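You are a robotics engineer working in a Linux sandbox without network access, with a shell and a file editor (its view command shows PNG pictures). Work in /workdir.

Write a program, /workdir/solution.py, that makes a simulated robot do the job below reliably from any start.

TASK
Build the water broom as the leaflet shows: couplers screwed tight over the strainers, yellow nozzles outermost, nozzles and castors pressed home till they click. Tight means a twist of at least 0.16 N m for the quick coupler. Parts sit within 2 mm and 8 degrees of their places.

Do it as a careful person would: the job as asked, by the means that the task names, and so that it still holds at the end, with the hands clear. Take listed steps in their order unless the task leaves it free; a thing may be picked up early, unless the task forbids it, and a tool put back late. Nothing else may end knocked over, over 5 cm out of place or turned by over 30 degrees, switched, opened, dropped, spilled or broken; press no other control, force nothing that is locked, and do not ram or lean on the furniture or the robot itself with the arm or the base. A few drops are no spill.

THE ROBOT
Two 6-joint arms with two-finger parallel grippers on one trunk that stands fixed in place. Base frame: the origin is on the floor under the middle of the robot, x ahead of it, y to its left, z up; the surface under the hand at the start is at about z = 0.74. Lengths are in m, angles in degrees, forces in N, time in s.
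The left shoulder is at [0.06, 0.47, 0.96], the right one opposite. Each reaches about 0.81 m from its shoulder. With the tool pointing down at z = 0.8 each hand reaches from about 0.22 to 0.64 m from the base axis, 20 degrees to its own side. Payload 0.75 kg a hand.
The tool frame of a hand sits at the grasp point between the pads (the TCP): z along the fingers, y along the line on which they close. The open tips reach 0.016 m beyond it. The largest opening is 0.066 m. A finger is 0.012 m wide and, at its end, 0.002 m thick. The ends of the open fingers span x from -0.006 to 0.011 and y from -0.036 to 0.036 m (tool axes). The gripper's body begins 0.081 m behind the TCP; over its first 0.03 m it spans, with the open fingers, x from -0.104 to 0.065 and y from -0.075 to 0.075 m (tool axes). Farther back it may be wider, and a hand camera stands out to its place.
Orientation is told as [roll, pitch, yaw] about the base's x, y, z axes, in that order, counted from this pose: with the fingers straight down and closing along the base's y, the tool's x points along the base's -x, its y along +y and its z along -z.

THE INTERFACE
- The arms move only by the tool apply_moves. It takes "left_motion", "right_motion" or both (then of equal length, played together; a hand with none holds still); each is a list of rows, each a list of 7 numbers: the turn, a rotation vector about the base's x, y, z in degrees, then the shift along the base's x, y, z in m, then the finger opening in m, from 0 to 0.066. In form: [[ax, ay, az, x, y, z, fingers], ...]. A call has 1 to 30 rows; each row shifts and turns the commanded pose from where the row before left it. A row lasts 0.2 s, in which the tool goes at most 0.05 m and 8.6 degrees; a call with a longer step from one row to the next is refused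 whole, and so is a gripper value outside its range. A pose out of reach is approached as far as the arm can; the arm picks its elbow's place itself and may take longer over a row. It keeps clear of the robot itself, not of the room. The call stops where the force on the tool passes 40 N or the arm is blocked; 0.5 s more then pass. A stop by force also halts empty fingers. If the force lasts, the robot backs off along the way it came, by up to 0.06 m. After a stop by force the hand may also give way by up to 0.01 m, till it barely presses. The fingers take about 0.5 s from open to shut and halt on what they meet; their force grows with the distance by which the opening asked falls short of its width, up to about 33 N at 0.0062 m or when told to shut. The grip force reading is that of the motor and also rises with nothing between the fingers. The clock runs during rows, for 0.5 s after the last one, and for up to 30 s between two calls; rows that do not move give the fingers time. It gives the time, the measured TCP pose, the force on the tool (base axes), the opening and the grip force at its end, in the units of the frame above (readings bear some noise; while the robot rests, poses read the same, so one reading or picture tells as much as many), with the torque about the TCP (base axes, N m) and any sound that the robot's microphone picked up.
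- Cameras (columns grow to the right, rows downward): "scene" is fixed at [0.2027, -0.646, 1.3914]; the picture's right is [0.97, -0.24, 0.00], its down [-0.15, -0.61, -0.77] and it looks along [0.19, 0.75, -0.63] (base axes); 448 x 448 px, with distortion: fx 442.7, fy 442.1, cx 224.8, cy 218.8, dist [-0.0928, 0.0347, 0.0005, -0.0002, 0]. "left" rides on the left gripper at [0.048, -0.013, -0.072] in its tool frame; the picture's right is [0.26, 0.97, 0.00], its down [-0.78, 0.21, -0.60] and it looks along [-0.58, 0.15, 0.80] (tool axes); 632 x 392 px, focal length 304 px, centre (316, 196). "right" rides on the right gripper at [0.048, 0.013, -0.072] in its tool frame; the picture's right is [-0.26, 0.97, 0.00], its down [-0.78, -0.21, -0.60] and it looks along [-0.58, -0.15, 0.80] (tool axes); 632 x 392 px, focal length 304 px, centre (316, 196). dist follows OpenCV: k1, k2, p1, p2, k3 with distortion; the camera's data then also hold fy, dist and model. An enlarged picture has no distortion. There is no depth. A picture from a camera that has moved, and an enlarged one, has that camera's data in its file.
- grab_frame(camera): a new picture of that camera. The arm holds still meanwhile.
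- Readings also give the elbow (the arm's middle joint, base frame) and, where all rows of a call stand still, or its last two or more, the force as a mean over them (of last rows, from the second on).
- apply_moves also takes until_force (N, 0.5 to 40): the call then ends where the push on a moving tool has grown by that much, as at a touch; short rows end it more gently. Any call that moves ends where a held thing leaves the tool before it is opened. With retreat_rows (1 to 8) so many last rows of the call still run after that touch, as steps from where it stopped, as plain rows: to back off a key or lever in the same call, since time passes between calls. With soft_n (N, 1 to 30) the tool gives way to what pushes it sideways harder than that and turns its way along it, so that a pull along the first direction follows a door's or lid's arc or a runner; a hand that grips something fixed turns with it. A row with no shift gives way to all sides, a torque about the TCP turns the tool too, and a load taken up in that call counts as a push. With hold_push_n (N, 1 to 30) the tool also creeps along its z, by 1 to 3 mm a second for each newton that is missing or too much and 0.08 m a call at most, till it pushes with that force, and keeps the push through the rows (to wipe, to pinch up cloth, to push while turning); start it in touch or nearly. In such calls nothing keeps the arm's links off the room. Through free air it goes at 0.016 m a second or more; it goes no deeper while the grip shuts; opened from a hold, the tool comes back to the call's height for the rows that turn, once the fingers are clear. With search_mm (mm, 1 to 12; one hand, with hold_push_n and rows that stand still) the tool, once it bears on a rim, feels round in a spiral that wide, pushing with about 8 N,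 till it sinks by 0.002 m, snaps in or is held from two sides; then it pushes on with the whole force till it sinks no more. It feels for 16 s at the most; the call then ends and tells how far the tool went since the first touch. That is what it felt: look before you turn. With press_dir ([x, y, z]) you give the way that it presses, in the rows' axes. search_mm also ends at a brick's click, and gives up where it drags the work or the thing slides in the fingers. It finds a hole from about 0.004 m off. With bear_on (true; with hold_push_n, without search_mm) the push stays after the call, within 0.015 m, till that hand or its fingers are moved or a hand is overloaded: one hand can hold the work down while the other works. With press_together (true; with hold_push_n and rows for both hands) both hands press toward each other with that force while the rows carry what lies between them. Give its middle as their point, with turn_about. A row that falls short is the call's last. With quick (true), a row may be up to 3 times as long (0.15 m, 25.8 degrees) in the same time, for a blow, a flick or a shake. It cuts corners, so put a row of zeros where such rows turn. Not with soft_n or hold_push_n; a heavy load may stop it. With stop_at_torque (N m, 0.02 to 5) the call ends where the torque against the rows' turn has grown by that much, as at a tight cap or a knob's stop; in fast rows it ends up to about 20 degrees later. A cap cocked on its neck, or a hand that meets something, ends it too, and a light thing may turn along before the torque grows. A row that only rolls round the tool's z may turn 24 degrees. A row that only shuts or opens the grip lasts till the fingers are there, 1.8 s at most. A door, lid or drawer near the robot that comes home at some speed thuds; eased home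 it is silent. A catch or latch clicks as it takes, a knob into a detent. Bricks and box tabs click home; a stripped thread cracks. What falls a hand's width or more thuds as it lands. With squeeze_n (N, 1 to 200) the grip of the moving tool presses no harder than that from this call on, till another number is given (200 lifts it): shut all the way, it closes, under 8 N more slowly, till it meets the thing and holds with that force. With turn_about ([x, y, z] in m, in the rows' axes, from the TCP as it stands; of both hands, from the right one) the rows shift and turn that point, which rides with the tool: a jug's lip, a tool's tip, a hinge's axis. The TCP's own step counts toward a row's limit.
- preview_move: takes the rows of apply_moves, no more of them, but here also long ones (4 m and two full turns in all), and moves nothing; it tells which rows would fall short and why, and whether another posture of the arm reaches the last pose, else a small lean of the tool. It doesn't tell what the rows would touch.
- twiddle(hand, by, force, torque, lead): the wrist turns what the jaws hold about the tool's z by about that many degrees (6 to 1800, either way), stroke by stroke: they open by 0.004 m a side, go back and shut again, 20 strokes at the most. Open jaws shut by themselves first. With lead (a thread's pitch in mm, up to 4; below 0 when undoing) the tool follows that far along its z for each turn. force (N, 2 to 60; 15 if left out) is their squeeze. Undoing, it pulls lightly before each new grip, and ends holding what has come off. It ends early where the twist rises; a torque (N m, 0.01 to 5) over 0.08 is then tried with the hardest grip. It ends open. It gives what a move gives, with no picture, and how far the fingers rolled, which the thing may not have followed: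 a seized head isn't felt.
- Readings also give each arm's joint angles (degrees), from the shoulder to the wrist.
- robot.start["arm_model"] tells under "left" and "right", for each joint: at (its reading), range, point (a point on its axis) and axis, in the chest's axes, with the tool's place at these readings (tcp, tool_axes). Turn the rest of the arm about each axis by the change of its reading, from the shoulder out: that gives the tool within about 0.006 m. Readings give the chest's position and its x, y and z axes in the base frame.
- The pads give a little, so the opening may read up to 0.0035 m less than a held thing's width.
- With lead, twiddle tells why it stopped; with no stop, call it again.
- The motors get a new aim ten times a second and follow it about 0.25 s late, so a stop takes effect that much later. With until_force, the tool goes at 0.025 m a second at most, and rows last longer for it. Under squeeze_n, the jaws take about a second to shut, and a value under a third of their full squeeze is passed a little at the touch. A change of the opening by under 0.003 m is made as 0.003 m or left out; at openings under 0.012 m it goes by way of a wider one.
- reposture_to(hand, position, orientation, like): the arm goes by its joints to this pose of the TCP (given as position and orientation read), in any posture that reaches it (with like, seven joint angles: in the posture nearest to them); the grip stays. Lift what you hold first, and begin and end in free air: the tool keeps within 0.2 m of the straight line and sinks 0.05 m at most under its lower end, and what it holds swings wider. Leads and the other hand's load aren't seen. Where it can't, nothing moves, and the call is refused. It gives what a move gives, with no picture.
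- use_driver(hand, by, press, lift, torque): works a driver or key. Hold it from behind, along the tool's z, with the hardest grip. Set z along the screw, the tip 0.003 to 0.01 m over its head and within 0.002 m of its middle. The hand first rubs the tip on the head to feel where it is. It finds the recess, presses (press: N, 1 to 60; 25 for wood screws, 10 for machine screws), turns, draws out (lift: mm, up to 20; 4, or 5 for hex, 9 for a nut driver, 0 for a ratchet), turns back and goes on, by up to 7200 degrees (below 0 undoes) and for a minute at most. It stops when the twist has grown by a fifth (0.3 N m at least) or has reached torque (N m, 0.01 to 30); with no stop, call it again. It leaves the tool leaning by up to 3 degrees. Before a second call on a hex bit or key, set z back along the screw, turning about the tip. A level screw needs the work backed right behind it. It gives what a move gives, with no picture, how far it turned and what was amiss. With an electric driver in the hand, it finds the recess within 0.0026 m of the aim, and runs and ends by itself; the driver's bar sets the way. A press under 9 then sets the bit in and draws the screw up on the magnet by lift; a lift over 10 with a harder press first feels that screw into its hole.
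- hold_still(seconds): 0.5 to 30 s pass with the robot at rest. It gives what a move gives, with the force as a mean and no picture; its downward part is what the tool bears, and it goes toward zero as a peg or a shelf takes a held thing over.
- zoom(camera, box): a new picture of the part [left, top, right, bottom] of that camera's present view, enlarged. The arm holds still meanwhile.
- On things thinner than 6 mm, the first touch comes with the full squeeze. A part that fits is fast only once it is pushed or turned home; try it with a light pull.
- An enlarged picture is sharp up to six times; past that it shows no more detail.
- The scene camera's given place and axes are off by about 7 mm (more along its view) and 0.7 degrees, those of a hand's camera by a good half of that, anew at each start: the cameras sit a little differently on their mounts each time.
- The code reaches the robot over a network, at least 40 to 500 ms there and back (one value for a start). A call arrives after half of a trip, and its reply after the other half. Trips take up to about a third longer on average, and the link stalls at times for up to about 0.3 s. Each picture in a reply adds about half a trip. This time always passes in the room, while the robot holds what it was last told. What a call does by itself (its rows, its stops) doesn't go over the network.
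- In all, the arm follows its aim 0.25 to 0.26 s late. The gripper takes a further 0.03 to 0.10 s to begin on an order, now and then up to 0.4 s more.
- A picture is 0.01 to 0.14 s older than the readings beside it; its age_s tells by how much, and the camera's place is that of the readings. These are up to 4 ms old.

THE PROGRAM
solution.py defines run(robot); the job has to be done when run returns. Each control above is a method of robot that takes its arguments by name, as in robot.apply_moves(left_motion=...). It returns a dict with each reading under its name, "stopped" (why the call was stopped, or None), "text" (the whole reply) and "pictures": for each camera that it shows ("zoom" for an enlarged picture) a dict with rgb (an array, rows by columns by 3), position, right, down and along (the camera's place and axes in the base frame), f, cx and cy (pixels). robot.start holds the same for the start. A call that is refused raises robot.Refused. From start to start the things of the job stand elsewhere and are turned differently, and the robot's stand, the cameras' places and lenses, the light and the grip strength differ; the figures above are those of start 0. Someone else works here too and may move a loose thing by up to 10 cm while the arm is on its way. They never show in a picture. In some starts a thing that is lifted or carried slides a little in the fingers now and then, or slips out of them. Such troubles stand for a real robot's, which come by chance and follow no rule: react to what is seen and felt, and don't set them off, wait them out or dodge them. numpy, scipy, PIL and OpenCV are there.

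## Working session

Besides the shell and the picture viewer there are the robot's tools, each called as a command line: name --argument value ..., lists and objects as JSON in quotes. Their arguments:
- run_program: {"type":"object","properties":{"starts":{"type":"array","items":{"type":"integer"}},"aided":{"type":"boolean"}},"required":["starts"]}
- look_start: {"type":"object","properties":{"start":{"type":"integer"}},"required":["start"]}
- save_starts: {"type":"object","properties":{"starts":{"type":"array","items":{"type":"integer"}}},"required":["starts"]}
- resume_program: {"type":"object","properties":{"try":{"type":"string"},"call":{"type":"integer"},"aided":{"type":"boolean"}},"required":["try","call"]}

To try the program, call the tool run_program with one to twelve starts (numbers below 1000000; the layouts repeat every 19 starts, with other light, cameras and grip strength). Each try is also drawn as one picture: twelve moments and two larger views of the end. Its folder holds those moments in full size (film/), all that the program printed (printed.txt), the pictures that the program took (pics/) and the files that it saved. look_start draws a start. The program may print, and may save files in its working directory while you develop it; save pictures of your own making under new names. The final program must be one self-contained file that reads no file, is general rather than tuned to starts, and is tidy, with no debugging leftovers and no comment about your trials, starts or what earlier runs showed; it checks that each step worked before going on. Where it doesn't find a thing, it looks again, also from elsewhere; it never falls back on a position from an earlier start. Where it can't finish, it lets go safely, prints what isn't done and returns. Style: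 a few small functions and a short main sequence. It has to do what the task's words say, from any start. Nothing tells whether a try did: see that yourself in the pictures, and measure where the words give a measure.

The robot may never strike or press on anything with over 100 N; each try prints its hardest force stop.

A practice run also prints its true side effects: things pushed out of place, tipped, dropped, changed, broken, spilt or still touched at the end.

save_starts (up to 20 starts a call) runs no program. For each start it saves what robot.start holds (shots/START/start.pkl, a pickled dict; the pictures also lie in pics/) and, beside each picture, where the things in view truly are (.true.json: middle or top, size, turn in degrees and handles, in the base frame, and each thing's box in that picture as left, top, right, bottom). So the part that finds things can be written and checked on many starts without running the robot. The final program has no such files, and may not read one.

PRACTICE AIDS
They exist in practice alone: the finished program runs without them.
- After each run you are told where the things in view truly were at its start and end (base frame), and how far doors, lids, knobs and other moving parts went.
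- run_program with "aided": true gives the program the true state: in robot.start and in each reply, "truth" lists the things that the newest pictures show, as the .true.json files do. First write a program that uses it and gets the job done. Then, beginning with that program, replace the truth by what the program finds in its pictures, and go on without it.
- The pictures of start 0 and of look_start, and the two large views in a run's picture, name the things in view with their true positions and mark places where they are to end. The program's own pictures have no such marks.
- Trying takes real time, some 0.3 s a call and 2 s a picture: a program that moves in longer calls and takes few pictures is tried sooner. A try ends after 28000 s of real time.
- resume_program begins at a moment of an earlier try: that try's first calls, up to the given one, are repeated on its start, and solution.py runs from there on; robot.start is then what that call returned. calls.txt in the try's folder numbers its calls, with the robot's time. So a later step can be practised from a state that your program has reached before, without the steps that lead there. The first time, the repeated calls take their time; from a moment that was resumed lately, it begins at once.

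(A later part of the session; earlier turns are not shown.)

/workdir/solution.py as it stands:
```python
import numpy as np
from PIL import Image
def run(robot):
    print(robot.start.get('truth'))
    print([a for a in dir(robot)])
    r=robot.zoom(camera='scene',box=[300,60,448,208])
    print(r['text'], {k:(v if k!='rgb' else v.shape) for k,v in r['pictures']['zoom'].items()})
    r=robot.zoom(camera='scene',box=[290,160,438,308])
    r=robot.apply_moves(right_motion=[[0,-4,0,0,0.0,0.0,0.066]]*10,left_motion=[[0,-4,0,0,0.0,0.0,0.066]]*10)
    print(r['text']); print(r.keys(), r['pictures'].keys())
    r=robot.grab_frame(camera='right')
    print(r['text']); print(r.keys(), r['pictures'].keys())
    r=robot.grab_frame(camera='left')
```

run_program --starts '[0]' --aided true

```text
start 0: the program ran to its end; ended at 3 s after 5 calls; force stops 0; side effects: none; picture: runs/003_start0/film.png
truly, at the start (base frame, m): jet strainer middle [0.485, 0.117, 0.75], turned 96.0 degrees; jet strainer middle [0.374, 0.276, 0.75], turned 76.0 degrees; jet strainer middle [0.279, -0.112, 0.75], turned -61.0 degrees; jet strainer middle [0.445, -0.008, 0.747], turned -171.0 degrees; height spacer middle [0.41, 0.031, 0.764], turned -53.0 degrees; height spacer middle [0.449, -0.122, 0.764], turned -177.0 degrees; quick coupler middle [0.509, 0.215, 0.753], turned 146.0 degrees; quick coupler middle [0.309, 0.05, 0.753], turned 97.0 degrees; quick coupler middle [0.339, -0.082, 0.753], turned -76.0 degrees; quick coupler middle [0.384, 0.133, 0.77], turned 93.0 degrees; yellow nozzle middle [0.471, -0.004, 0.75], turned 24.0 degrees; green nozzle middle [0.271, -0.044, 0.75], turned 176.0 degrees; green nozzle middle [0.345, -0.248, 0.75], turned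 -136.0 degrees; yellow nozzle middle [0.408, -0.264, 0.75], turned -82.0 degrees; swivel castor middle [0.28, 0.007, 0.752], turned -150.0 degrees; swivel castor middle [0.522, -0.236, 0.752], turned -103.0 degrees
truly, at the end (base frame, m): jet strainer middle [0.485, 0.117, 0.75], turned 96.0 degrees; jet strainer middle [0.279, -0.112, 0.75], turned -61.0 degrees; jet strainer middle [0.445, -0.008, 0.747], turned -171.0 degrees; height spacer middle [0.41, 0.031, 0.764], turned -53.0 degrees; height spacer middle [0.449, -0.122, 0.764], turned -177.0 degrees; quick coupler middle [0.509, 0.215, 0.753], turned 146.0 degrees; quick coupler middle [0.309, 0.05, 0.753], turned 97.0 degrees; quick coupler middle [0.339, -0.082, 0.753], turned -76.0 degrees; quick coupler middle [0.384, 0.133, 0.77], turned 93.0 degrees; yellow nozzle middle [0.471, -0.004, 0.75], turned 24.0 degrees; green nozzle middle [0.271, -0.044, 0.75], turned 176.0 degrees; green nozzle middle [0.345, -0.248, 0.75], turned -136.0 degrees; yellow nozzle middle [0.408, -0.264, 0.75], turned -82.0 degrees; swivel castor middle [0.28, 0.007, 0.752], turned -150.0 degrees; swivel castor middle [0.522, -0.236, 0.752], turned -103.0 degrees; scrap dish middle [0.385, 0.38, 0.752], turned -90.0 degrees
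yaw': -82.0, 'tilt': 90, 'foot_top_z': [0.74, 0.761]}, {'name': 'swivel castor', 'centre': [0.28, 0.007, 0.752], 'size': [0.038, 0.025, 0.067], 'yaw': -150.0, 'tilt': 92, 'foot_top_z': [0.738, 0.766]}, {'name': 'swivel castor', 'centre': [0.522, -0.236, 0.752], 'size': [0.038, 0.025, 0.067], 'yaw': -103.0, 'tilt': 92, 'foot_top_z': [0.739, 0.766]}]
['Refused', '__class__', '__delattr__', '__dict__', '__dir__', '__doc__', '__eq__', '__firstlineno__', '__format__', '__ge__', '__getattr__', '__getattribute__', '__getstate__', '__gt__', '__hash__', '__init__', '__init_subclass__', '__le__', '__lt__', '__module__', '__ne__', '__new__', '__reduce__', '__reduce_ex__', '__repr__', '__setattr__', '__sizeof__', '__static_attributes__', '__str__', '__subclasshook__', '__weakref__', '_answer', '_n', 'start']
2.88 times; it has an f, cx and cy of its own {'position': array([ 0.2027, -0.646 ,  1.3914]), 'right': array([ 0.9707, -0.2401,  0.    ]), 'down': array([-0.1521, -0.615 , -0.7738]), 'along': array([ 0.1858,  0.7511, -0.6335]), 'f': 1276.2, 'cx': -217.5, 'cy': 476.6, 'age_s': 0.054, 'rgb': (448, 448, 3)}
time: 2.8
left_position: [0.3722, 0.1948, 1.0119]
left_orientation: [1.5, -38.8, -0.5]
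left_force: [2.4, -2.7, 0.1]
left_torque: [0.04, 0.09, 0.0]
left_width: 0.0659
left_finger_force: 0.1
left_joint angles: [56.2, -1.6, 0.0, 109.8, -39.8, 56.0, 74.3]
left_elbow: [0.0879, 0.4281, 1.262]
right_position: [0.3285, -0.1348, 0.991]
right_orientation: [-1.9, -39.0, 1.2]
right_force: [1.8, 3.4, -0.1]
right_torque: [-0.03, 0.05, -0.01]
right_width: 0.0659
right_finger_force: 0.2
right_joint angles: [67.2, 5.5, 0.0, 105.4, -42.3, 60.8, 85.2]
right_elbow: [0.0939, -0.389, 1.253]
left joints allow a turn about the tool's z of: [250.0, -100.0]
right joints allow a turn about the tool's z of: [90.0, -260.0]
chest position: [0.0001, -0.0002, 0.9599]
chest axes: [[1.0, 0.0, 0.0], [0.0, 1.0, 0.0], [0.0, 0.0, 1.0]]
dict_keys(['stopped', 'text', 'time', 'left_position', 'left_orientation', 'left_force', 'left_torque', 'left_width', 'left_finger_force', 'left_joint angles', 'left_elbow', 'right_position', 'right_orientation', 'right_force', 'right_torque', 'right_width', 'right_finger_force', 'right_joint angles', 'right_elbow', "left joints allow a turn about the tool's z of", "right joints allow a turn about the tool's z of", 'chest position', 'chest axes', 'truth', 'pictures']) dict_keys([])
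taken
dict_keys(['stopped', 'text', 'taken', 'truth', 'pictures']) dict_keys(['right'])
```

```bash
cd /workdir; ls -R runs/003_start0; cat runs/003_start0/calls.txt
```

```text
runs/003_start0:
calls.txt
film
film.png
pics
printed.txt
solution.py

runs/003_start0/film:
00_0s.png
01_0s.png
02_0s.png
03_0s.png
04_0s.png
05_0s.png
06_3s.png
07_3s.png
08_3s.png
09_3s.png
10_3s.png
11_3s.png

runs/003_start0/pics:
000_left.json
000_left.png
000_right.json
000_right.png
000_scene.json
000_scene.png
001_zoom.json
001_zoom.png
002_zoom.json
002_zoom.png
004_right.json
004_right.png
005_left.json
005_left.png
1 0.1 s zoom
2 0.1 s zoom
3 2.8 s apply_moves
4 2.9 s grab_frame
5 2.9 s grab_frame
```

View /workdir/runs/003_start0/film.png

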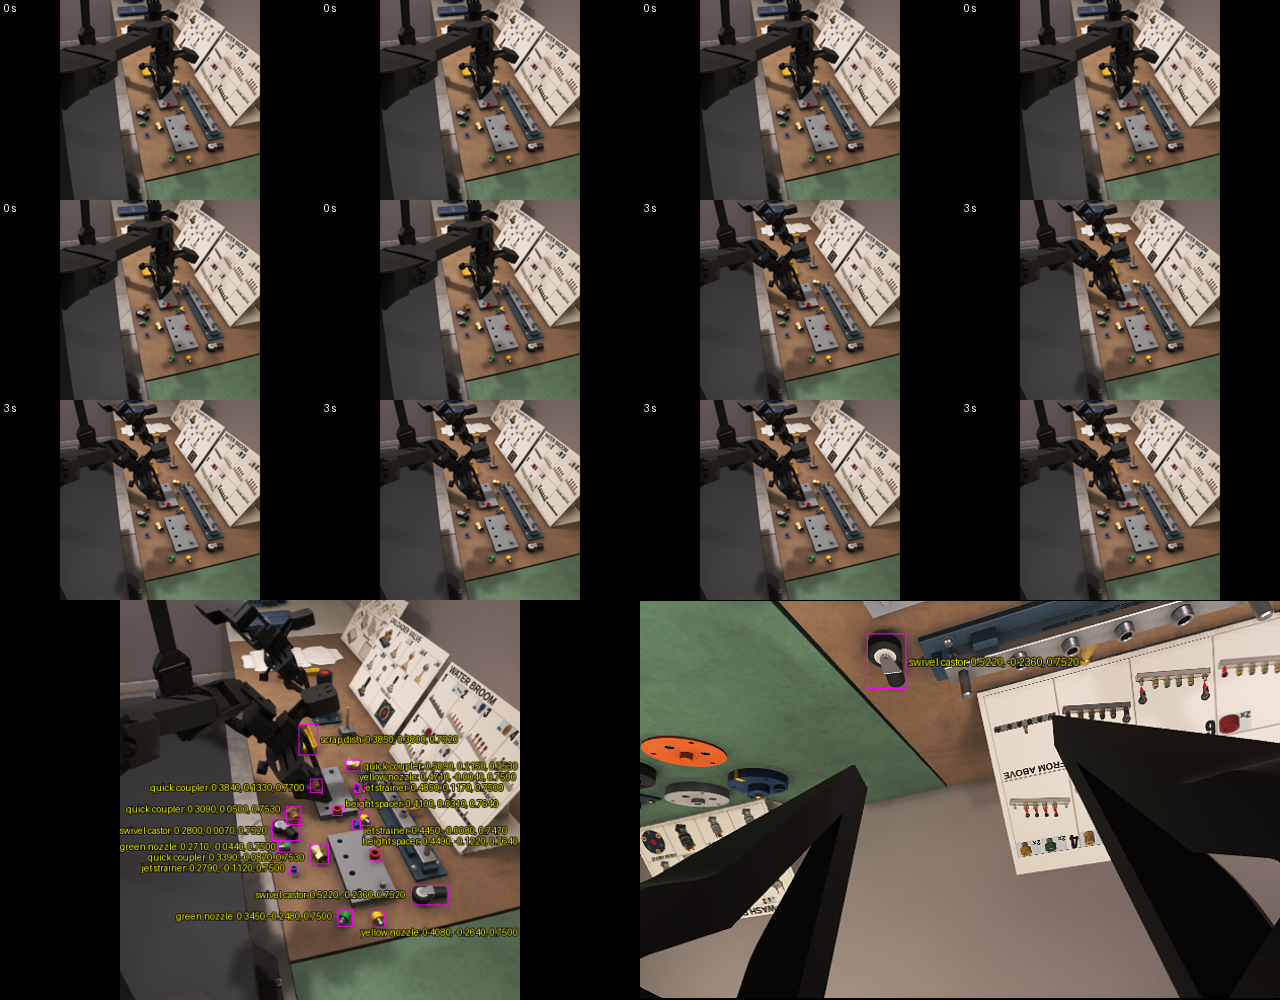

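```bash
cd /workdir; cat > lib0.py <<'E'
import numpy as np
from scipy.spatial.transform import Rotation as Rot
R0=np.diag([-1.,1,-1])
def ori2R(o): return Rot.from_euler('xyz',o,degrees=True).as_matrix()@R0
def R2ori(R): return Rot.from_matrix(R@R0.T).as_euler('xyz',degrees=True)
class Bot:
    def __init__(s,robot):
        s.r=robot; s.last=robot.start; s.w={'left':0.066,'right':0.066}
    def pose(s,h): return np.array(s.last[h+'_position']),ori2R(s.last[h+'_orientation'])
    def call(s,**k):
        s.last=s.r.apply_moves(**k); return s.last
    def go(s,h,p,R,w=None,step=0.03,**k):
        if w is not None: s.w[h]=w
        p0,Ra=s.pose(h)
        rv=Rot.from_matrix(R@Ra.T).as_rotvec(degrees=True); d=np.array(p)-p0
        n=int(max(1,np.ceil(np.linalg.norm(d)/step),np.ceil(np.linalg.norm(rv)/8)))
        rows=[[*(rv/n),*(d/n),s.w[h]]]*n
        rows=[[float(x) for x in r] for r in rows]
        for i in range(0,n,30): r=s.call(**{h+'_motion':rows[i:i+30]},**k)
        p1,R1=s.pose(h)
        print('go',h,np.round(p,4),'err mm',np.round((p1-p)*1e3,1),'deg',np.round(Rot.from_matrix(R1@R.T).as_rotvec(degrees=True),1),r['stopped'],r[h+'_force'],r['time'])
        return r
E
cat lib0.py > solution.py; cat >> solution.py <<'E'
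def run(robot):
    b=Bot(robot)
    b.go('left',[0.3,0.4,1.0],ori2R([0,0,0]))
    b.go('right',[0.50,-0.02,1.02],ori2R([0,-45,0]))
    robot.grab_frame(camera='right')
    for box in [[100,0,316,134],[250,0,466,134],[416,0,632,134]]:
        robot.zoom(camera='right',box=box)
    b.go('right',[0.50,-0.02,0.95],ori2R([0,-45,0]))
    robot.grab_frame(camera='right')
    b.go('right',[0.53,-0.08,0.86],ori2R([0,0,0]))
    robot.grab_frame(camera='right')
    b.go('right',[0.53,-0.08,0.86],ori2R([0,-30,0]))
    robot.grab_frame(camera='right')
    b.go('right',[0.3,-0.35,1.0],ori2R([0,0,0]))
    for box in [[255,20,355,120],[320,40,420,140],[348,70,448,170],[255,100,355,200],[320,140,420,240],[160,150,330,320]]:
        robot.zoom(camera='scene',box=box)
E
```

```text
(no output)
```

run_program --starts '[4]' --aided true

```text
start 4: the program ran to its end; ended at 15 s after 19 calls; force stops 0; side effects: none; picture: runs/004_start4/film.png
truly, at the start (base frame, m): jet strainer middle [0.301, -0.059, 0.75], turned 33.0 degrees; jet strainer middle [0.501, 0.019, 0.75], turned -61.0 degrees; jet strainer middle [0.475, 0.235, 0.75], turned 33.0 degrees; jet strainer middle [0.492, -0.268, 0.75], turned -134.0 degrees; height spacer middle [0.497, 0.097, 0.747], turned 172.0 degrees; height spacer middle [0.337, -0.187, 0.747], turned -93.0 degrees; quick coupler middle [0.339, -0.237, 0.753], turned -176.0 degrees; quick coupler middle [0.351, 0.213, 0.753], turned -10.0 degrees; quick coupler middle [0.3, -0.15, 0.753], turned -68.0 degrees; quick coupler middle [0.486, 0.148, 0.753], turned 171.0 degrees; yellow nozzle middle [0.351, 0.114, 0.75], turned 21.0 degrees; green nozzle middle [0.345, 0.067, 0.75], turned -62.0 degrees; green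 nozzle middle [0.349, 0.016, 0.75], turned 127.0 degrees; yellow nozzle middle [0.565, -0.226, 0.75], turned -162.0 degrees; swivel castor middle [0.436, -0.003, 0.752], turned -57.0 degrees; swivel castor middle [0.391, -0.137, 0.769], turned 68.0 degrees
truly, at the end (base frame, m): jet strainer middle [0.301, -0.059, 0.75], turned 33.0 degrees; jet strainer middle [0.501, 0.019, 0.75], turned -61.0 degrees; jet strainer middle [0.475, 0.235, 0.75], turned 33.0 degrees; jet strainer middle [0.492, -0.268, 0.75], turned -134.0 degrees; height spacer middle [0.497, 0.097, 0.747], turned 172.0 degrees; height spacer middle [0.337, -0.187, 0.747], turned -93.0 degrees; quick coupler middle [0.339, -0.237, 0.753], turned -176.0 degrees; quick coupler middle [0.351, 0.213, 0.753], turned -10.0 degrees; quick coupler middle [0.3, -0.15, 0.753], turned -68.0 degrees; quick coupler middle [0.486, 0.148, 0.753], turned 171.0 degrees; yellow nozzle middle [0.351, 0.114, 0.75], turned 21.0 degrees; green nozzle middle [0.345, 0.067, 0.75], turned -62.0 degrees; green nozzle middle [0.349, 0.016, 0.75], turned 127.0 degrees; yellow nozzle middle [0.565, -0.226, 0.75], turned -162.0 degrees; swivel castor middle [0.436, -0.003, 0.752], turned -57.0 degrees; swivel castor middle [0.391, -0.137, 0.769], turned 68.0 degrees
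go left [0.3 0.4 1. ] err mm [-1.6 -1.5  7.1] deg [-0.5 -0.   0.2] None [1.6, -0.9, 1.7] 2.6
go right [ 0.5  -0.02  1.02] err mm [-0.5 -5.3 -8.6] deg [-1.   0.8  0.7] None [-3.2, -5.2, -0.3] 5.4
go right [ 0.5  -0.02  0.95] err mm [4.3 0.9 8. ] deg [ 0.5 -0.8 -0.5] None [0.0, -0.7, 1.1] 7.2
go right [ 0.53 -0.08  0.86] err mm [-9.8  8.6  6.7] deg [-0.  -5.1 -0.7] None [-3.4, -2.8, 0.8] 9.3
go right [ 0.53 -0.08  0.86] err mm [  0.3  -2.8 -13.2] deg [-0.8  1.3  0.4] None [4.5, 4.1, -1.4] 10.9
go right [ 0.3  -0.35  1.  ] err mm [ 4.7  6.8 22.7] deg [ 1.  -1.6 -0.6] None [2.4, 1.7, 1.3] 14.2
```

```bash
cd /workdir; cat > mont.py <<'E'
import sys,glob,numpy as np
from PIL import Image,ImageDraw
def mont(files,out,cols=3,rot=False,scale=1):
    ims=[]
    for f in files:
        im=Image.open(f).convert('RGB')
        if rot: im=im.rotate(180)
        if scale!=1: im=im.resize((int(im.width*scale),int(im.height*scale)),Image.LANCZOS)
        ImageDraw.Draw(im).text((2,2),f.split('/')[-1],fill=(0,255,255))
        ims.append(im)
    w=max(i.width for i in ims);h=max(i.height for i in ims)
    rows=(len(ims)+cols-1)//cols
    M=Image.new('RGB',(w*cols,h*rows))
    for k,i in enumerate(ims): M.paste(i,((k%cols)*w,(k//cols)*h))
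    M.save(out)
if __name__=='__main__':
    a=sys.argv
    mont(a[5:],a[1],int(a[2]),int(a[3]),float(a[4]))
E
ls runs/004_start4/pics/*.png; python3 mont.py v/a.png 3 1 1 runs/004_start4/pics/00[3-9]*.png runs/004_start4/pics/01[0-2]*.png;  python3 mont.py v/b.png 3 0 1.3 runs/004_start4/pics/01[4-9]*.png
```

```text
runs/004_start4/pics/000_left.png
runs/004_start4/pics/000_right.png
runs/004_start4/pics/000_scene.png
runs/004_start4/pics/004_right.png
runs/004_start4/pics/005_zoom.png
runs/004_start4/pics/006_zoom.png
runs/004_start4/pics/007_zoom.png
runs/004_start4/pics/009_right.png
runs/004_start4/pics/011_right.png
runs/004_start4/pics/014_right.png
runs/004_start4/pics/016_zoom.png
runs/004_start4/pics/017_zoom.png
runs/004_start4/pics/018_zoom.png
runs/004_start4/pics/019_zoom.png
runs/004_start4/pics/020_zoom.png
runs/004_start4/pics/021_zoom.png
```

View /workdir/v/a.png

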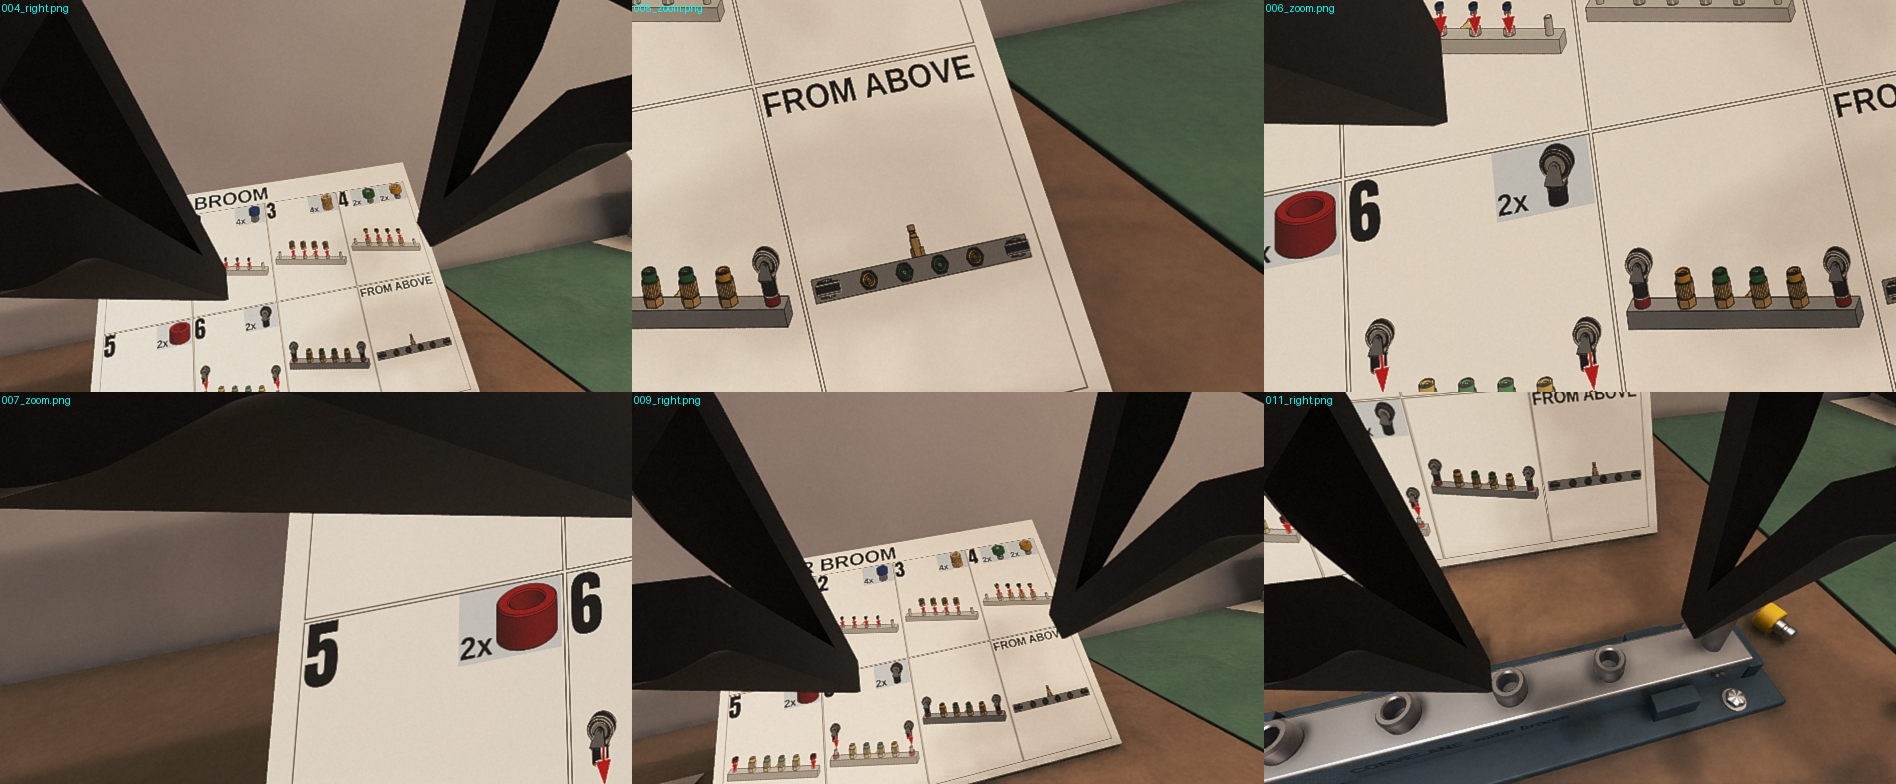

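View /workdir/v/b.png

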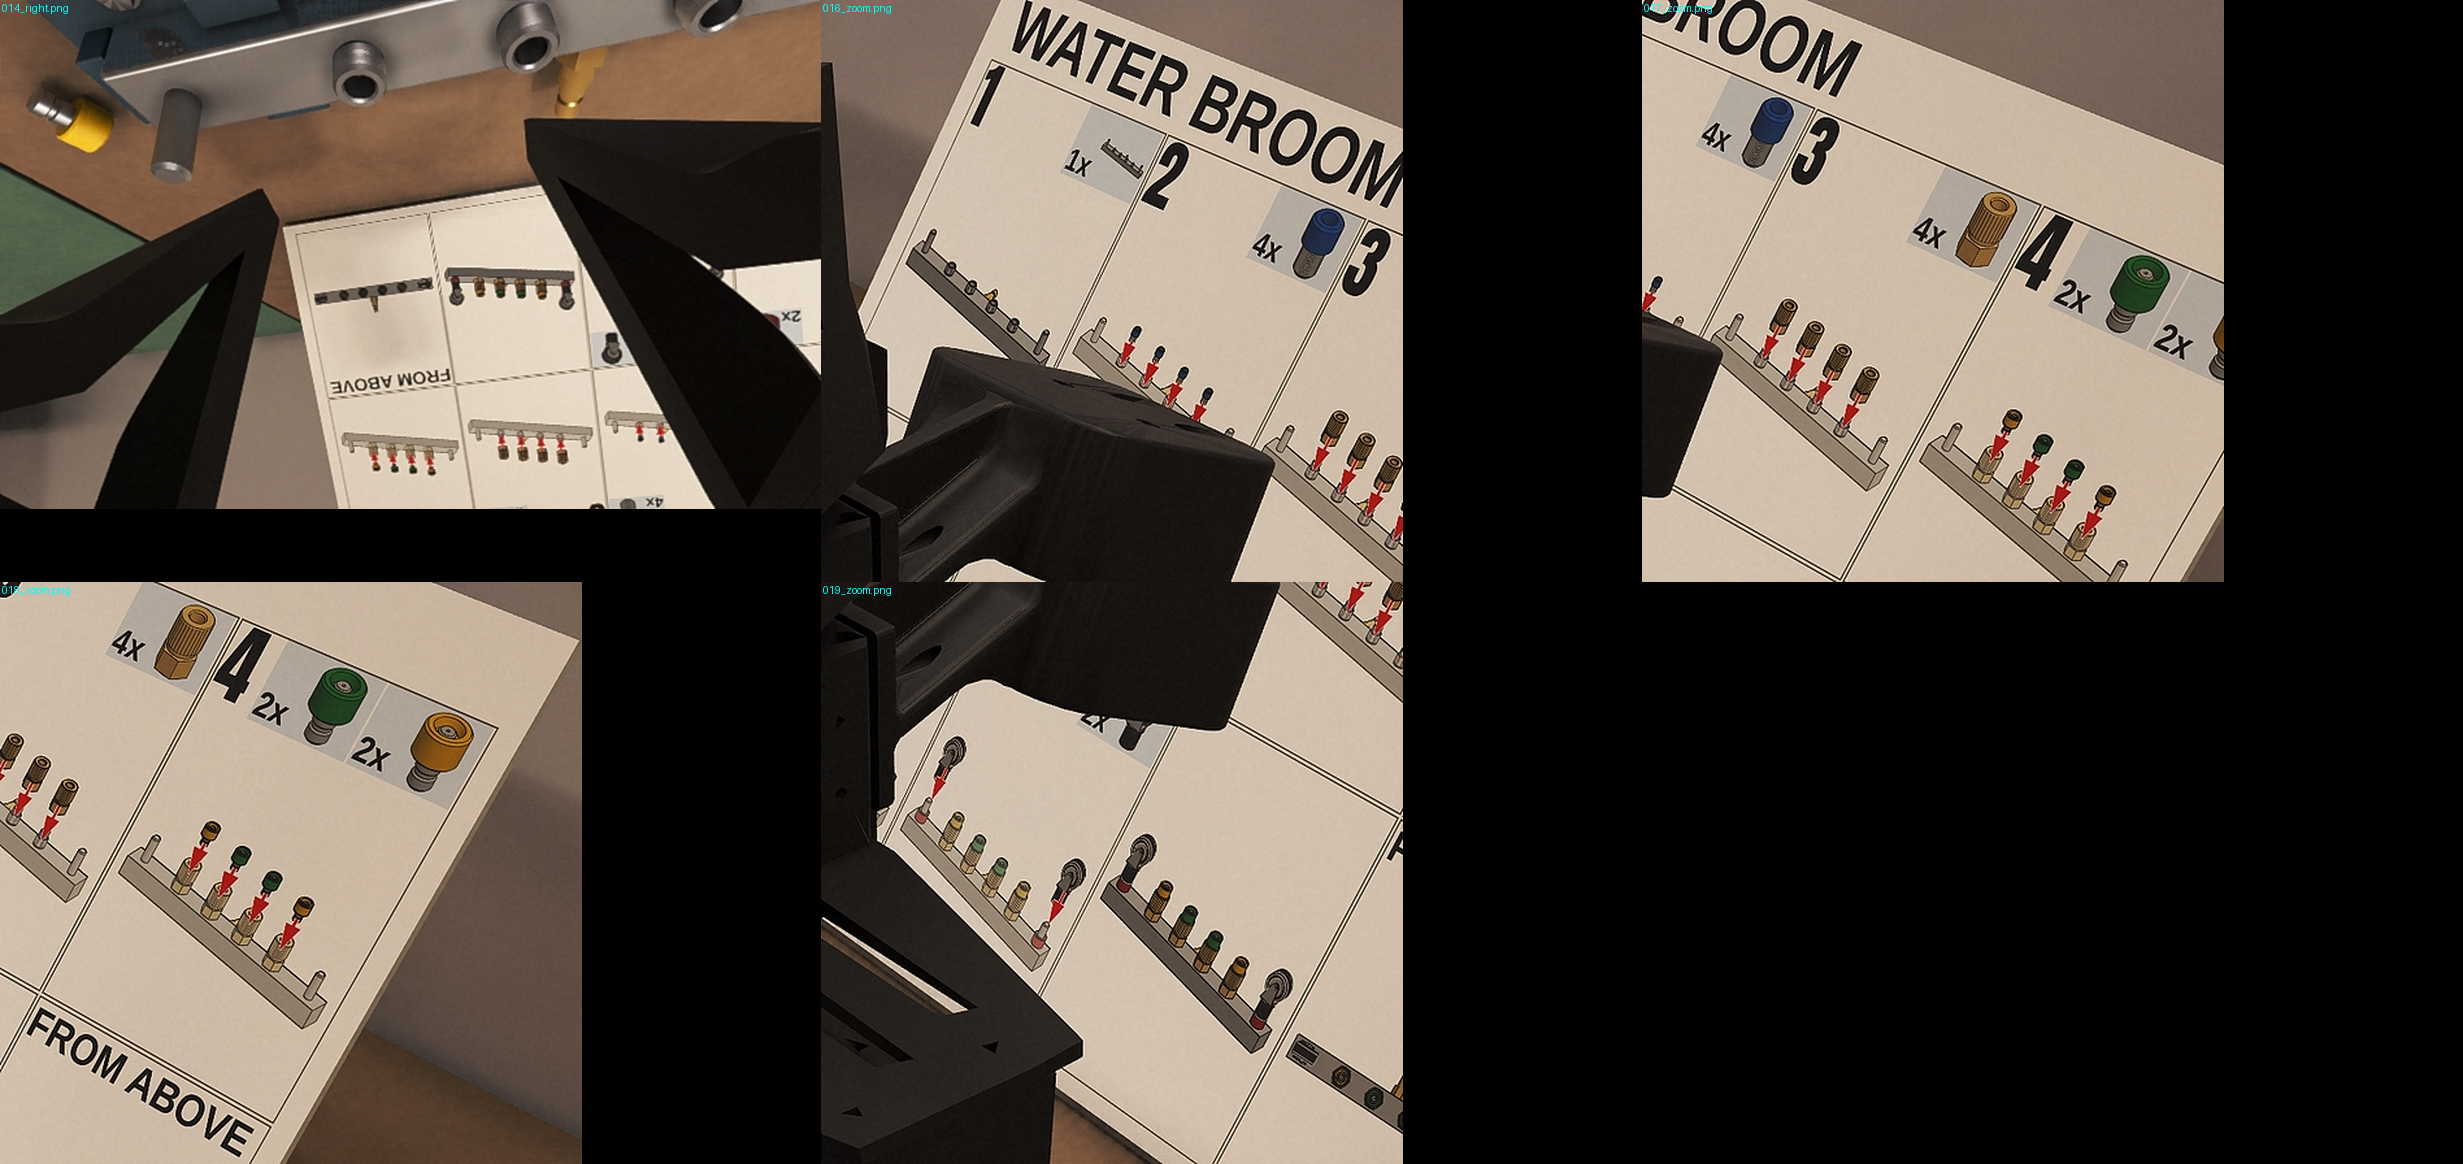

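```bash
cd /workdir
cat lib0.py > solution.py; cat >> solution.py <<'E'
def run(robot):
    b=Bot(robot)
    h='right'
    b.go('left',[0.3,0.4,1.0],ori2R([0,0,0]))
    b.go(h,[0.45,-0.05,0.88],ori2R([0,0,0]))
    p0,Ra=b.pose(h)
    def show(tag,r):
        p,R=b.pose(h)
        print(tag,np.round((p-p0)*1e3,1),np.round(Rot.from_matrix(R@Ra.T).as_rotvec(degrees=True),1),r[h+'_force'],r[h+'_joint angles'],r['time'])
    show('zero',b.call(right_motion=[[0,0,0,0,0,0,0.066]]))
    show('zero',b.call(right_motion=[[0,0,0,0,0,0,0.066]]*5))
    for ax in range(3):
        for sgn,n in [(1,5),(-1,10),(1,5)]:
            for i in range(n):
                row=[0,0,0,0,0,0,0.066]; row[3+ax]=0.002*sgn
                show(f'ax{ax} {sgn}',b.call(right_motion=[row]))
    b.go(h,[0.40,-0.12,0.90],ori2R([0,0,0]))
    b.go('left',[0.40,0.12,0.92],ori2R([-60,0,0])@Rot.from_euler('z',90,degrees=True).as_matrix())
    robot.grab_frame(camera='left')
    robot.zoom(camera='scene',box=[100,0,400,300])
    b.go(h,[0.40,-0.12,0.90],ori2R([0,0,60]))
    robot.grab_frame(camera='left')
    robot.zoom(camera='scene',box=[100,0,400,300])
    b.go(h,[0.40,-0.12,0.90],ori2R([0,0,-30]),w=0.02)
    robot.grab_frame(camera='left')
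    robot.zoom(camera='scene',box=[100,0,400,300])
E
```

```text
(no output)
```

run_program --starts '[5]'

```text
start 5: the program ran to its end; ended at 69 s after 74 calls; force stops 0; side effects: none; picture: runs/005_start5/film.png
truly, at the start (base frame, m): jet strainer middle [0.474, 0.006, 0.75], turned 1.0 degrees; jet strainer middle [0.47, 0.072, 0.75], turned 62.0 degrees; jet strainer middle [0.492, 0.288, 0.75], turned 36.0 degrees; jet strainer middle [0.547, -0.091, 0.75], turned 5.0 degrees; height spacer middle [0.42, 0.332, 0.764], turned -19.0 degrees; height spacer middle [0.406, 0.241, 0.764], turned -9.0 degrees; quick coupler middle [0.341, 0.269, 0.753], turned -43.0 degrees; quick coupler middle [0.469, 0.424, 0.753], turned -95.0 degrees; quick coupler middle [0.394, -0.023, 0.77], turned 136.0 degrees; quick coupler middle [0.43, 0.136, 0.753], turned -149.0 degrees; yellow nozzle middle [0.283, 0.333, 0.75], turned 126.0 degrees; green nozzle middle [0.491, 0.225, 0.75], turned 28.0 degrees; green nozzle middle [0.307, -0.023, 0.75], turned -143.0 degrees; yellow nozzle middle [0.301, 0.083, 0.75], turned -108.0 degrees; swivel castor middle [0.502, 0.352, 0.752], turned -86.0 degrees; swivel castor middle [0.302, 0.032, 0.752], turned 24.0 degrees
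truly, at the end (base frame, m): jet strainer middle [0.474, 0.006, 0.75], turned 1.0 degrees; jet strainer middle [0.47, 0.072, 0.75], turned 62.0 degrees; jet strainer middle [0.492, 0.288, 0.75], turned 36.0 degrees; jet strainer middle [0.547, -0.091, 0.75], turned 5.0 degrees; height spacer middle [0.42, 0.332, 0.764], turned -19.0 degrees; height spacer middle [0.406, 0.241, 0.764], turned -9.0 degrees; quick coupler middle [0.341, 0.269, 0.753], turned -43.0 degrees; quick coupler middle [0.469, 0.424, 0.753], turned -95.0 degrees; quick coupler middle [0.394, -0.023, 0.77], turned 136.0 degrees; quick coupler middle [0.43, 0.136, 0.753], turned -149.0 degrees; yellow nozzle middle [0.283, 0.333, 0.75], turned 126.0 degrees; green nozzle middle [0.491, 0.225, 0.75], turned 28.0 degrees; green nozzle middle [0.307, -0.023, 0.75], turned -143.0 degrees; yellow nozzle middle [0.301, 0.083, 0.75], turned -108.0 degrees; swivel castor middle [0.502, 0.352, 0.752], turned -86.0 degrees; swivel castor middle [0.302, 0.032, 0.752], turned 24.0 degrees
46.7, 51.0, 0.0, 43.5, 0.3, 85.8, 46.5] 40.4
ax2 1 [ 4.  -2.3 -0.9] [ 0.2 -0.1  0.2] [-4.9, -5.8, -0.7] [46.7, 51.0, 0.0, 43.3, 0.3, 86.0, 46.5] 41.2
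ax2 1 [ 4.4 -1.7  2.1] [ 0.3 -0.1  0.2] [-4.7, -5.1, 0.5] [46.7, 51.0, 0.0, 42.7, 0.3, 86.5, 46.5] 42.0
ax2 1 [ 4.  -2.   2.3] [0.1 0.  0.2] [-4.4, -4.7, -0.6] [46.7, 51.0, 0.0, 42.7, 0.3, 86.7, 46.5] 42.9
ax2 1 [ 3.6 -2.1  4.1] [0.1 0.  0.2] [-4.3, -6.2, -0.2] [46.7, 51.0, 0.0, 42.4, 0.3, 87.1, 46.6] 43.8
ax2 1 [ 3.6 -1.8  6.8] [0.1 0.  0.2] [-5.7, -5.6, -0.1] [46.7, 51.0, 0.0, 41.9, 0.3, 87.5, 46.6] 44.6
ax2 -1 [ 4.7 -0.7  6.9] [ 0.4 -0.3  0.2] [1.6, 1.4, 0.2] [46.8, 51.0, 0.0, 41.8, 0.3, 87.2, 46.6] 45.5
ax2 -1 [5.2 0.  6.5] [ 0.6 -0.5  0.2] [1.2, 0.8, 1.2] [46.8, 51.0, 0.0, 41.8, 0.3, 86.8, 46.6] 46.3
ax2 -1 [5.6 0.4 5.6] [ 0.7 -0.6  0.2] [0.9, 1.9, 0.6] [46.8, 51.1, 0.0, 42.0, 0.3, 86.6, 46.6] 47.2
ax2 -1 [5.7 0.8 4.4] [ 0.8 -0.6  0.2] [1.0, 1.5, 1.5] [46.8, 51.1, 0.0, 42.1, 0.3, 86.4, 46.6] 48.0
ax2 -1 [5.2 0.  0.5] [ 0.6 -0.5  0.2] [2.1, 0.9, 1.7] [46.8, 51.1, 0.0, 42.8, 0.3, 85.8, 46.6] 48.9
ax2 -1 [ 5.   0.1 -1.4] [ 0.7 -0.5  0.2] [1.0, 1.4, 1.5] [46.8, 51.1, 0.0, 43.1, 0.3, 85.4, 46.6] 49.7
ax2 -1 [ 5.2  0.3 -2.4] [ 0.7 -0.6  0.2] [0.7, 1.4, 1.9] [46.8, 51.1, 0.0, 43.3, 0.3, 85.1, 46.6] 50.5
ax2 -1 [ 5.4  0.7 -2.7] [ 0.8 -0.6  0.2] [0.1, 0.2, 1.3] [46.8, 51.1, 0.0, 43.4, 0.3, 85.0, 46.6] 51.4
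ax2 -1 [ 5.1  0.4 -6. ] [ 0.7 -0.6  0.2] [2.2, 1.7, 1.4] [46.8, 51.2, 0.0, 43.9, 0.3, 84.5, 46.6] 52.2
ax2 -1 [ 5.3  0.7 -6.3] [ 0.8 -0.6  0.2] [0.9, 1.6, 2.0] [46.8, 51.2, 0.0, 43.9, 0.3, 84.3, 46.6] 53.1
ax2 1 [ 4.5 -0.3 -6.9] [ 0.6 -0.4  0.2] [-2.5, -3.4, -0.9] [46.8, 51.3, 0.0, 44.0, 0.3, 84.6, 46.6] 53.9
ax2 1 [ 4.  -0.6 -7. ] [ 0.4 -0.3  0.2] [-3.1, -3.9, 0.2] [46.8, 51.3, 0.0, 44.0, 0.3, 84.8, 46.6] 54.8
ax2 1 [ 3.8 -0.6 -5.4] [ 0.3 -0.2  0.2] [-4.9, -4.0, -0.3] [46.8, 51.3, 0.0, 43.7, 0.4, 85.2, 46.6] 55.6
ax2 1 [ 3.5 -0.9 -5.3] [ 0.2 -0.1  0.2] [-3.9, -3.9, -0.1] [46.8, 51.3, 0.0, 43.6, 0.4, 85.3, 46.6] 56.5
ax2 1 [ 3.  -1.1 -5.3] [0.1 0.  0.2] [-4.0, -4.0, -0.7] [46.8, 51.3, 0.0, 43.6, 0.4, 85.5, 46.6] 57.3
go right [ 0.4  -0.12  0.9 ] err mm [-3.4  6.4 -2.3] deg [-0.1  0.5  0. ] None [2.8, 3.8, -0.8] 58.6
go left [0.4  0.12 0.92] err mm [-1.4  6.8 -5.6] deg [0.6 1.  0.1] None [-2.3, 1.8, 1.0] 62.0
go right [ 0.4  -0.12  0.9 ] err mm [-0.4 -2.6  2.3] deg [ 0.5  2.2 -0.5] None [-1.6, -1.7, -0.9] 64.7
go right [ 0.4  -0.12  0.9 ] err mm [ 3.6 -2.5  6.5] deg [-2.5 -0.6  0.7] None [-1.7, -3.6, -0.2] 68.2
```

```bash
cd /workdir; head -46 runs/005_start5/printed.txt | cut -c1-150; python3 mont.py v/a.png 2 0 1.2 runs/005_start5/pics/0[67]*.png
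```

```text
go left [0.3 0.4 1. ] err mm [ 1.7 -3.   5.2] deg [-0.2 -0.   0.3] None [2.2, -1.0, 1.0] 2.0
go right [ 0.45 -0.05  0.88] err mm [-4.7 -3.1  1.1] deg [-0.2  0.5 -0.1] None [-5.4, -6.1, -0.7] 3.9
zero [0.3 0.5 0.1] [ 0.1 -0.1 -0. ] [-5.6, -5.3, -0.6] [47.2, 50.9, 0.0, 43.3, 0.3, 86.2, 47.2] 4.7
zero [0.4 0.8 0. ] [ 0.1 -0.1 -0. ] [-4.3, -5.2, 0.3] [47.2, 50.9, 0.0, 43.2, 0.3, 86.2, 47.2] 6.3
ax0 1 [1.5 1.9 0. ] [ 0.3 -0.2  0.1] [-5.1, -5.9, -1.0] [47.2, 51.3, 0.0, 42.6, 0.3, 86.3, 47.1] 7.2
ax0 1 [ 3.3  2.8 -0.5] [ 0.3 -0.2  0.2] [-4.6, -5.1, -0.9] [47.1, 52.0, 0.0, 41.3, 0.3, 86.9, 47.0] 8.0
ax0 1 [ 6.2  2.4 -1. ] [ 0.2 -0.2  0.2] [-5.6, -6.1, -1.0] [46.9, 52.7, 0.0, 40.1, 0.3, 87.4, 46.7] 8.9
ax0 1 [ 8.   2.4 -0.4] [ 0.3 -0.2  0.2] [-6.2, -4.8, 0.0] [46.7, 53.1, 0.0, 39.2, 0.3, 87.9, 46.6] 9.7
ax0 1 [ 8.8  2.6 -0.7] [ 0.3 -0.2  0.2] [-5.6, -6.1, -0.6] [46.7, 53.4, 0.0, 38.6, 0.3, 88.1, 46.5] 10.6
ax0 -1 [ 9.5  3.3 -0.6] [ 0.4 -0.4  0.2] [0.7, 0.2, 0.9] [46.7, 53.5, 0.0, 38.5, 0.3, 88.0, 46.5] 11.4
ax0 -1 [ 8.1  1.9 -6.9] [0.1 0.  0.2] [3.7, 5.5, 0.1] [46.7, 53.5, 0.0, 39.6, 0.3, 87.3, 46.5] 12.3
ax0 -1 [  6.6   0.1 -13.4] [-0.3  0.4  0.2] [6.5, 6.6, 0.2] [46.7, 53.6, 0.0, 40.8, 0.3, 86.7, 46.5] 13.1
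ax0 -1 [  5.5  -0.6 -14.3] [-0.4  0.5  0.2] [5.8, 6.6, -0.5] [46.7, 53.2, 0.0, 41.6, 0.3, 86.3, 46.5] 14.0
ax0 -1 [  3.8  -2.1 -13.9] [-0.4  0.5  0.2] [6.0, 6.9, -0.5] [46.7, 52.5, 0.0, 42.9, 0.3, 85.7, 46.6] 14.8
ax0 -1 [  2.6  -1.9 -13.6] [-0.4  0.4  0.2] [5.9, 7.2, 0.3] [46.8, 52.1, 0.0, 43.6, 0.3, 85.3, 46.7] 15.7
ax0 -1 [  0.4  -1.4 -13.8] [-0.4  0.4  0.2] [5.6, 6.7, 0.3] [47.0, 51.7, 0.0, 44.4, 0.3, 84.9, 46.9] 16.5
ax0 -1 [ -1.3  -2.1 -13. ] [-0.4  0.4  0.2] [5.8, 5.9, 0.7] [47.1, 51.1, 0.0, 45.4, 0.3, 84.6, 47.0] 17.4
ax0 -1 [ -4.1  -1.5 -12.5] [-0.4  0.4  0.2] [5.1, 5.6, -1.0] [47.3, 50.7, 0.0, 46.2, 0.3, 84.3, 47.2] 18.2
ax0 -1 [ -5.7  -1.7 -12.6] [-0.4  0.4  0.2] [6.0, 5.8, -1.5] [47.5, 50.2, 0.0, 47.0, 0.3, 83.8, 47.3] 19.1
ax0 1 [ -6.2  -1.6 -12.5] [-0.3  0.4  0.2] [3.5, 3.5, -1.2] [47.5, 50.1, 0.0, 47.2, 0.3, 83.7, 47.3] 19.9
ax0 1 [ -6.4  -1.9 -10.7] [-0.5  0.5  0.2] [-1.3, -2.7, -2.3] [47.5, 50.1, 0.0, 47.0, 0.3, 84.2, 47.3] 20.8
ax0 1 [-4.4  0.5 -3.9] [0.1 0.  0.2] [-4.0, -4.0, -1.5] [47.5, 50.0, 0.0, 45.7, 0.3, 84.7, 47.3] 21.6
ax0 1 [-2.8  2.1 -0.8] [ 0.3 -0.2  0.2] [-4.9, -4.7, -0.4] [47.5, 50.3, 0.0, 44.6, 0.3, 85.2, 47.3] 22.5
ax0 1 [-1.3  2.2 -0.5] [ 0.3 -0.2  0.2] [-5.2, -5.5, -1.0] [47.4, 50.8, 0.0, 43.7, 0.3, 85.7, 47.2] 23.3
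ax1 1 [ 0.   3.2 -0.7] [ 0.3 -0.2  0.2] [-5.4, -4.9, -1.2] [47.4, 51.3, 0.0, 42.8, 0.3, 86.2, 47.2] 24.2
ax1 1 [ 1.   4.5 -0.9] [ 0.3 -0.2  0.2] [-6.1, -5.2, -0.9] [47.4, 51.9, 0.0, 41.6, 0.3, 86.7, 47.2] 25.0
ax1 1 [ 2.1  5.6 -1.6] [ 0.3 -0.2  0.2] [-5.7, -5.5, -0.1] [47.4, 52.5, 0.0, 40.5, 0.3, 87.1, 47.2] 25.9
ax1 1 [ 3.4  6.8 -0.7] [ 0.3 -0.2  0.2] [-6.0, -6.2, -1.1] [47.4, 53.2, 0.0, 39.1, 0.3, 87.9, 47.2] 26.7
ax1 1 [ 3.7  7.3 -1.1] [ 0.3 -0.2  0.2] [-6.3, -6.9, -0.8] [47.4, 53.4, 0.0, 38.7, 0.3, 88.0, 47.2] 27.6
ax1 -1 [ 4.2  8.1 -2.3] [ 0.5 -0.3  0.2] [2.9, 1.7, 1.3] [47.4, 53.5, 0.0, 38.8, 0.3, 87.7, 47.2] 28.4
ax1 -1 [ 3.5  7.4 -5. ] [ 0.3 -0.2  0.2] [3.4, 3.3, 0.2] [47.4, 53.5, 0.0, 39.3, 0.3, 87.4, 47.2] 29.3
ax1 -1 [  1.8   5.6 -11.6] [-0.2  0.3  0.2] [4.3, 7.5, 0.2] [47.4, 53.5, 0.0, 40.5, 0.3, 86.8, 47.2] 30.1
ax1 -1 [  0.8   4.6 -13.4] [-0.4  0.4  0.2] [5.2, 6.2, -1.2] [47.4, 53.3, 0.0, 41.3, 0.3, 86.5, 47.2] 31.0
ax1 -1 [  0.    3.4 -13.1] [-0.4  0.5  0.2] [5.8, 6.2, -0.4] [47.4, 52.9, 0.0, 42.1, 0.3, 86.1, 47.2] 31.8
ax1 -1 [  0.4   0.5 -13.9] [-0.4  0.5  0.1] [5.3, 7.1, 0.4] [47.2, 52.2, 0.0, 43.4, 0.3, 85.5, 47.0] 32.8
ax1 -1 [  0.3  -0.8 -12.6] [-0.3  0.4  0.2] [5.2, 6.4, -0.3] [47.1, 51.8, 0.0, 44.1, 0.3, 85.2, 46.9] 33.6
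ax1 -1 [ -0.2  -3.1 -12.8] [-0.4  0.5  0.2] [6.5, 7.4, -0.5] [46.9, 51.2, 0.0, 45.2, 0.3, 84.7, 46.8] 34.4
ax1 -1 [  0.1  -5.4 -13.2] [-0.4  0.5  0.2] [5.6, 6.6, -0.4] [46.8, 50.7, 0.0, 46.3, 0.3, 84.1, 46.6] 35.3
ax1 -1 [  0.2  -6.7 -13.4] [-0.3  0.4  0.2] [5.3, 6.6, -0.6] [46.7, 50.3, 0.0, 47.0, 0.3, 83.8, 46.5] 36.1
ax1 1 [ -0.6  -7.9 -13.2] [-0.6  0.7  0.2] [-0.9, -0.7, -2.3] [46.7, 50.3, 0.0, 47.0, 0.3, 84.1, 46.5] 37.0
ax1 1 [ 0.4 -6.7 -9.6] [-0.3  0.4  0.2] [-3.0, -2.6, -1.5] [46.6, 50.2, 0.0, 46.4, 0.3, 84.4, 46.5] 37.8
ax1 1 [ 1.8 -5.1 -5. ] [-0.   0.1  0.2] [-3.8, -3.8, -1.7] [46.6, 50.2, 0.0, 45.6, 0.3, 84.7, 46.5] 38.7
ax1 1 [ 3.5 -3.  -0.9] [ 0.3 -0.2  0.2] [-5.9, -5.5, -0.6] [46.7, 50.5, 0.0, 44.4, 0.3, 85.3, 46.5] 39.5
ax1 1 [ 4.4 -2.3 -1.5] [ 0.3 -0.2  0.2] [-4.4, -6.1, -0.4] [46.7, 51.0, 0.0, 43.5, 0.3, 85.8, 46.5] 40.4
ax2 1 [ 4.  -2.3 -0.9] [ 0.2 -0.1  0.2] [-4.9, -5.8, -0.7] [46.7, 51.0, 0.0, 43.3, 0.3, 86.0, 46.5] 41.2
ax2 1 [ 4.4 -1.7  2.1] [ 0.3 -0.1  0.2] [-4.7, -5.1, 0.5] [46.7, 51.0, 0.0, 42.7, 0.3, 86.5, 46.5] 42.0
```

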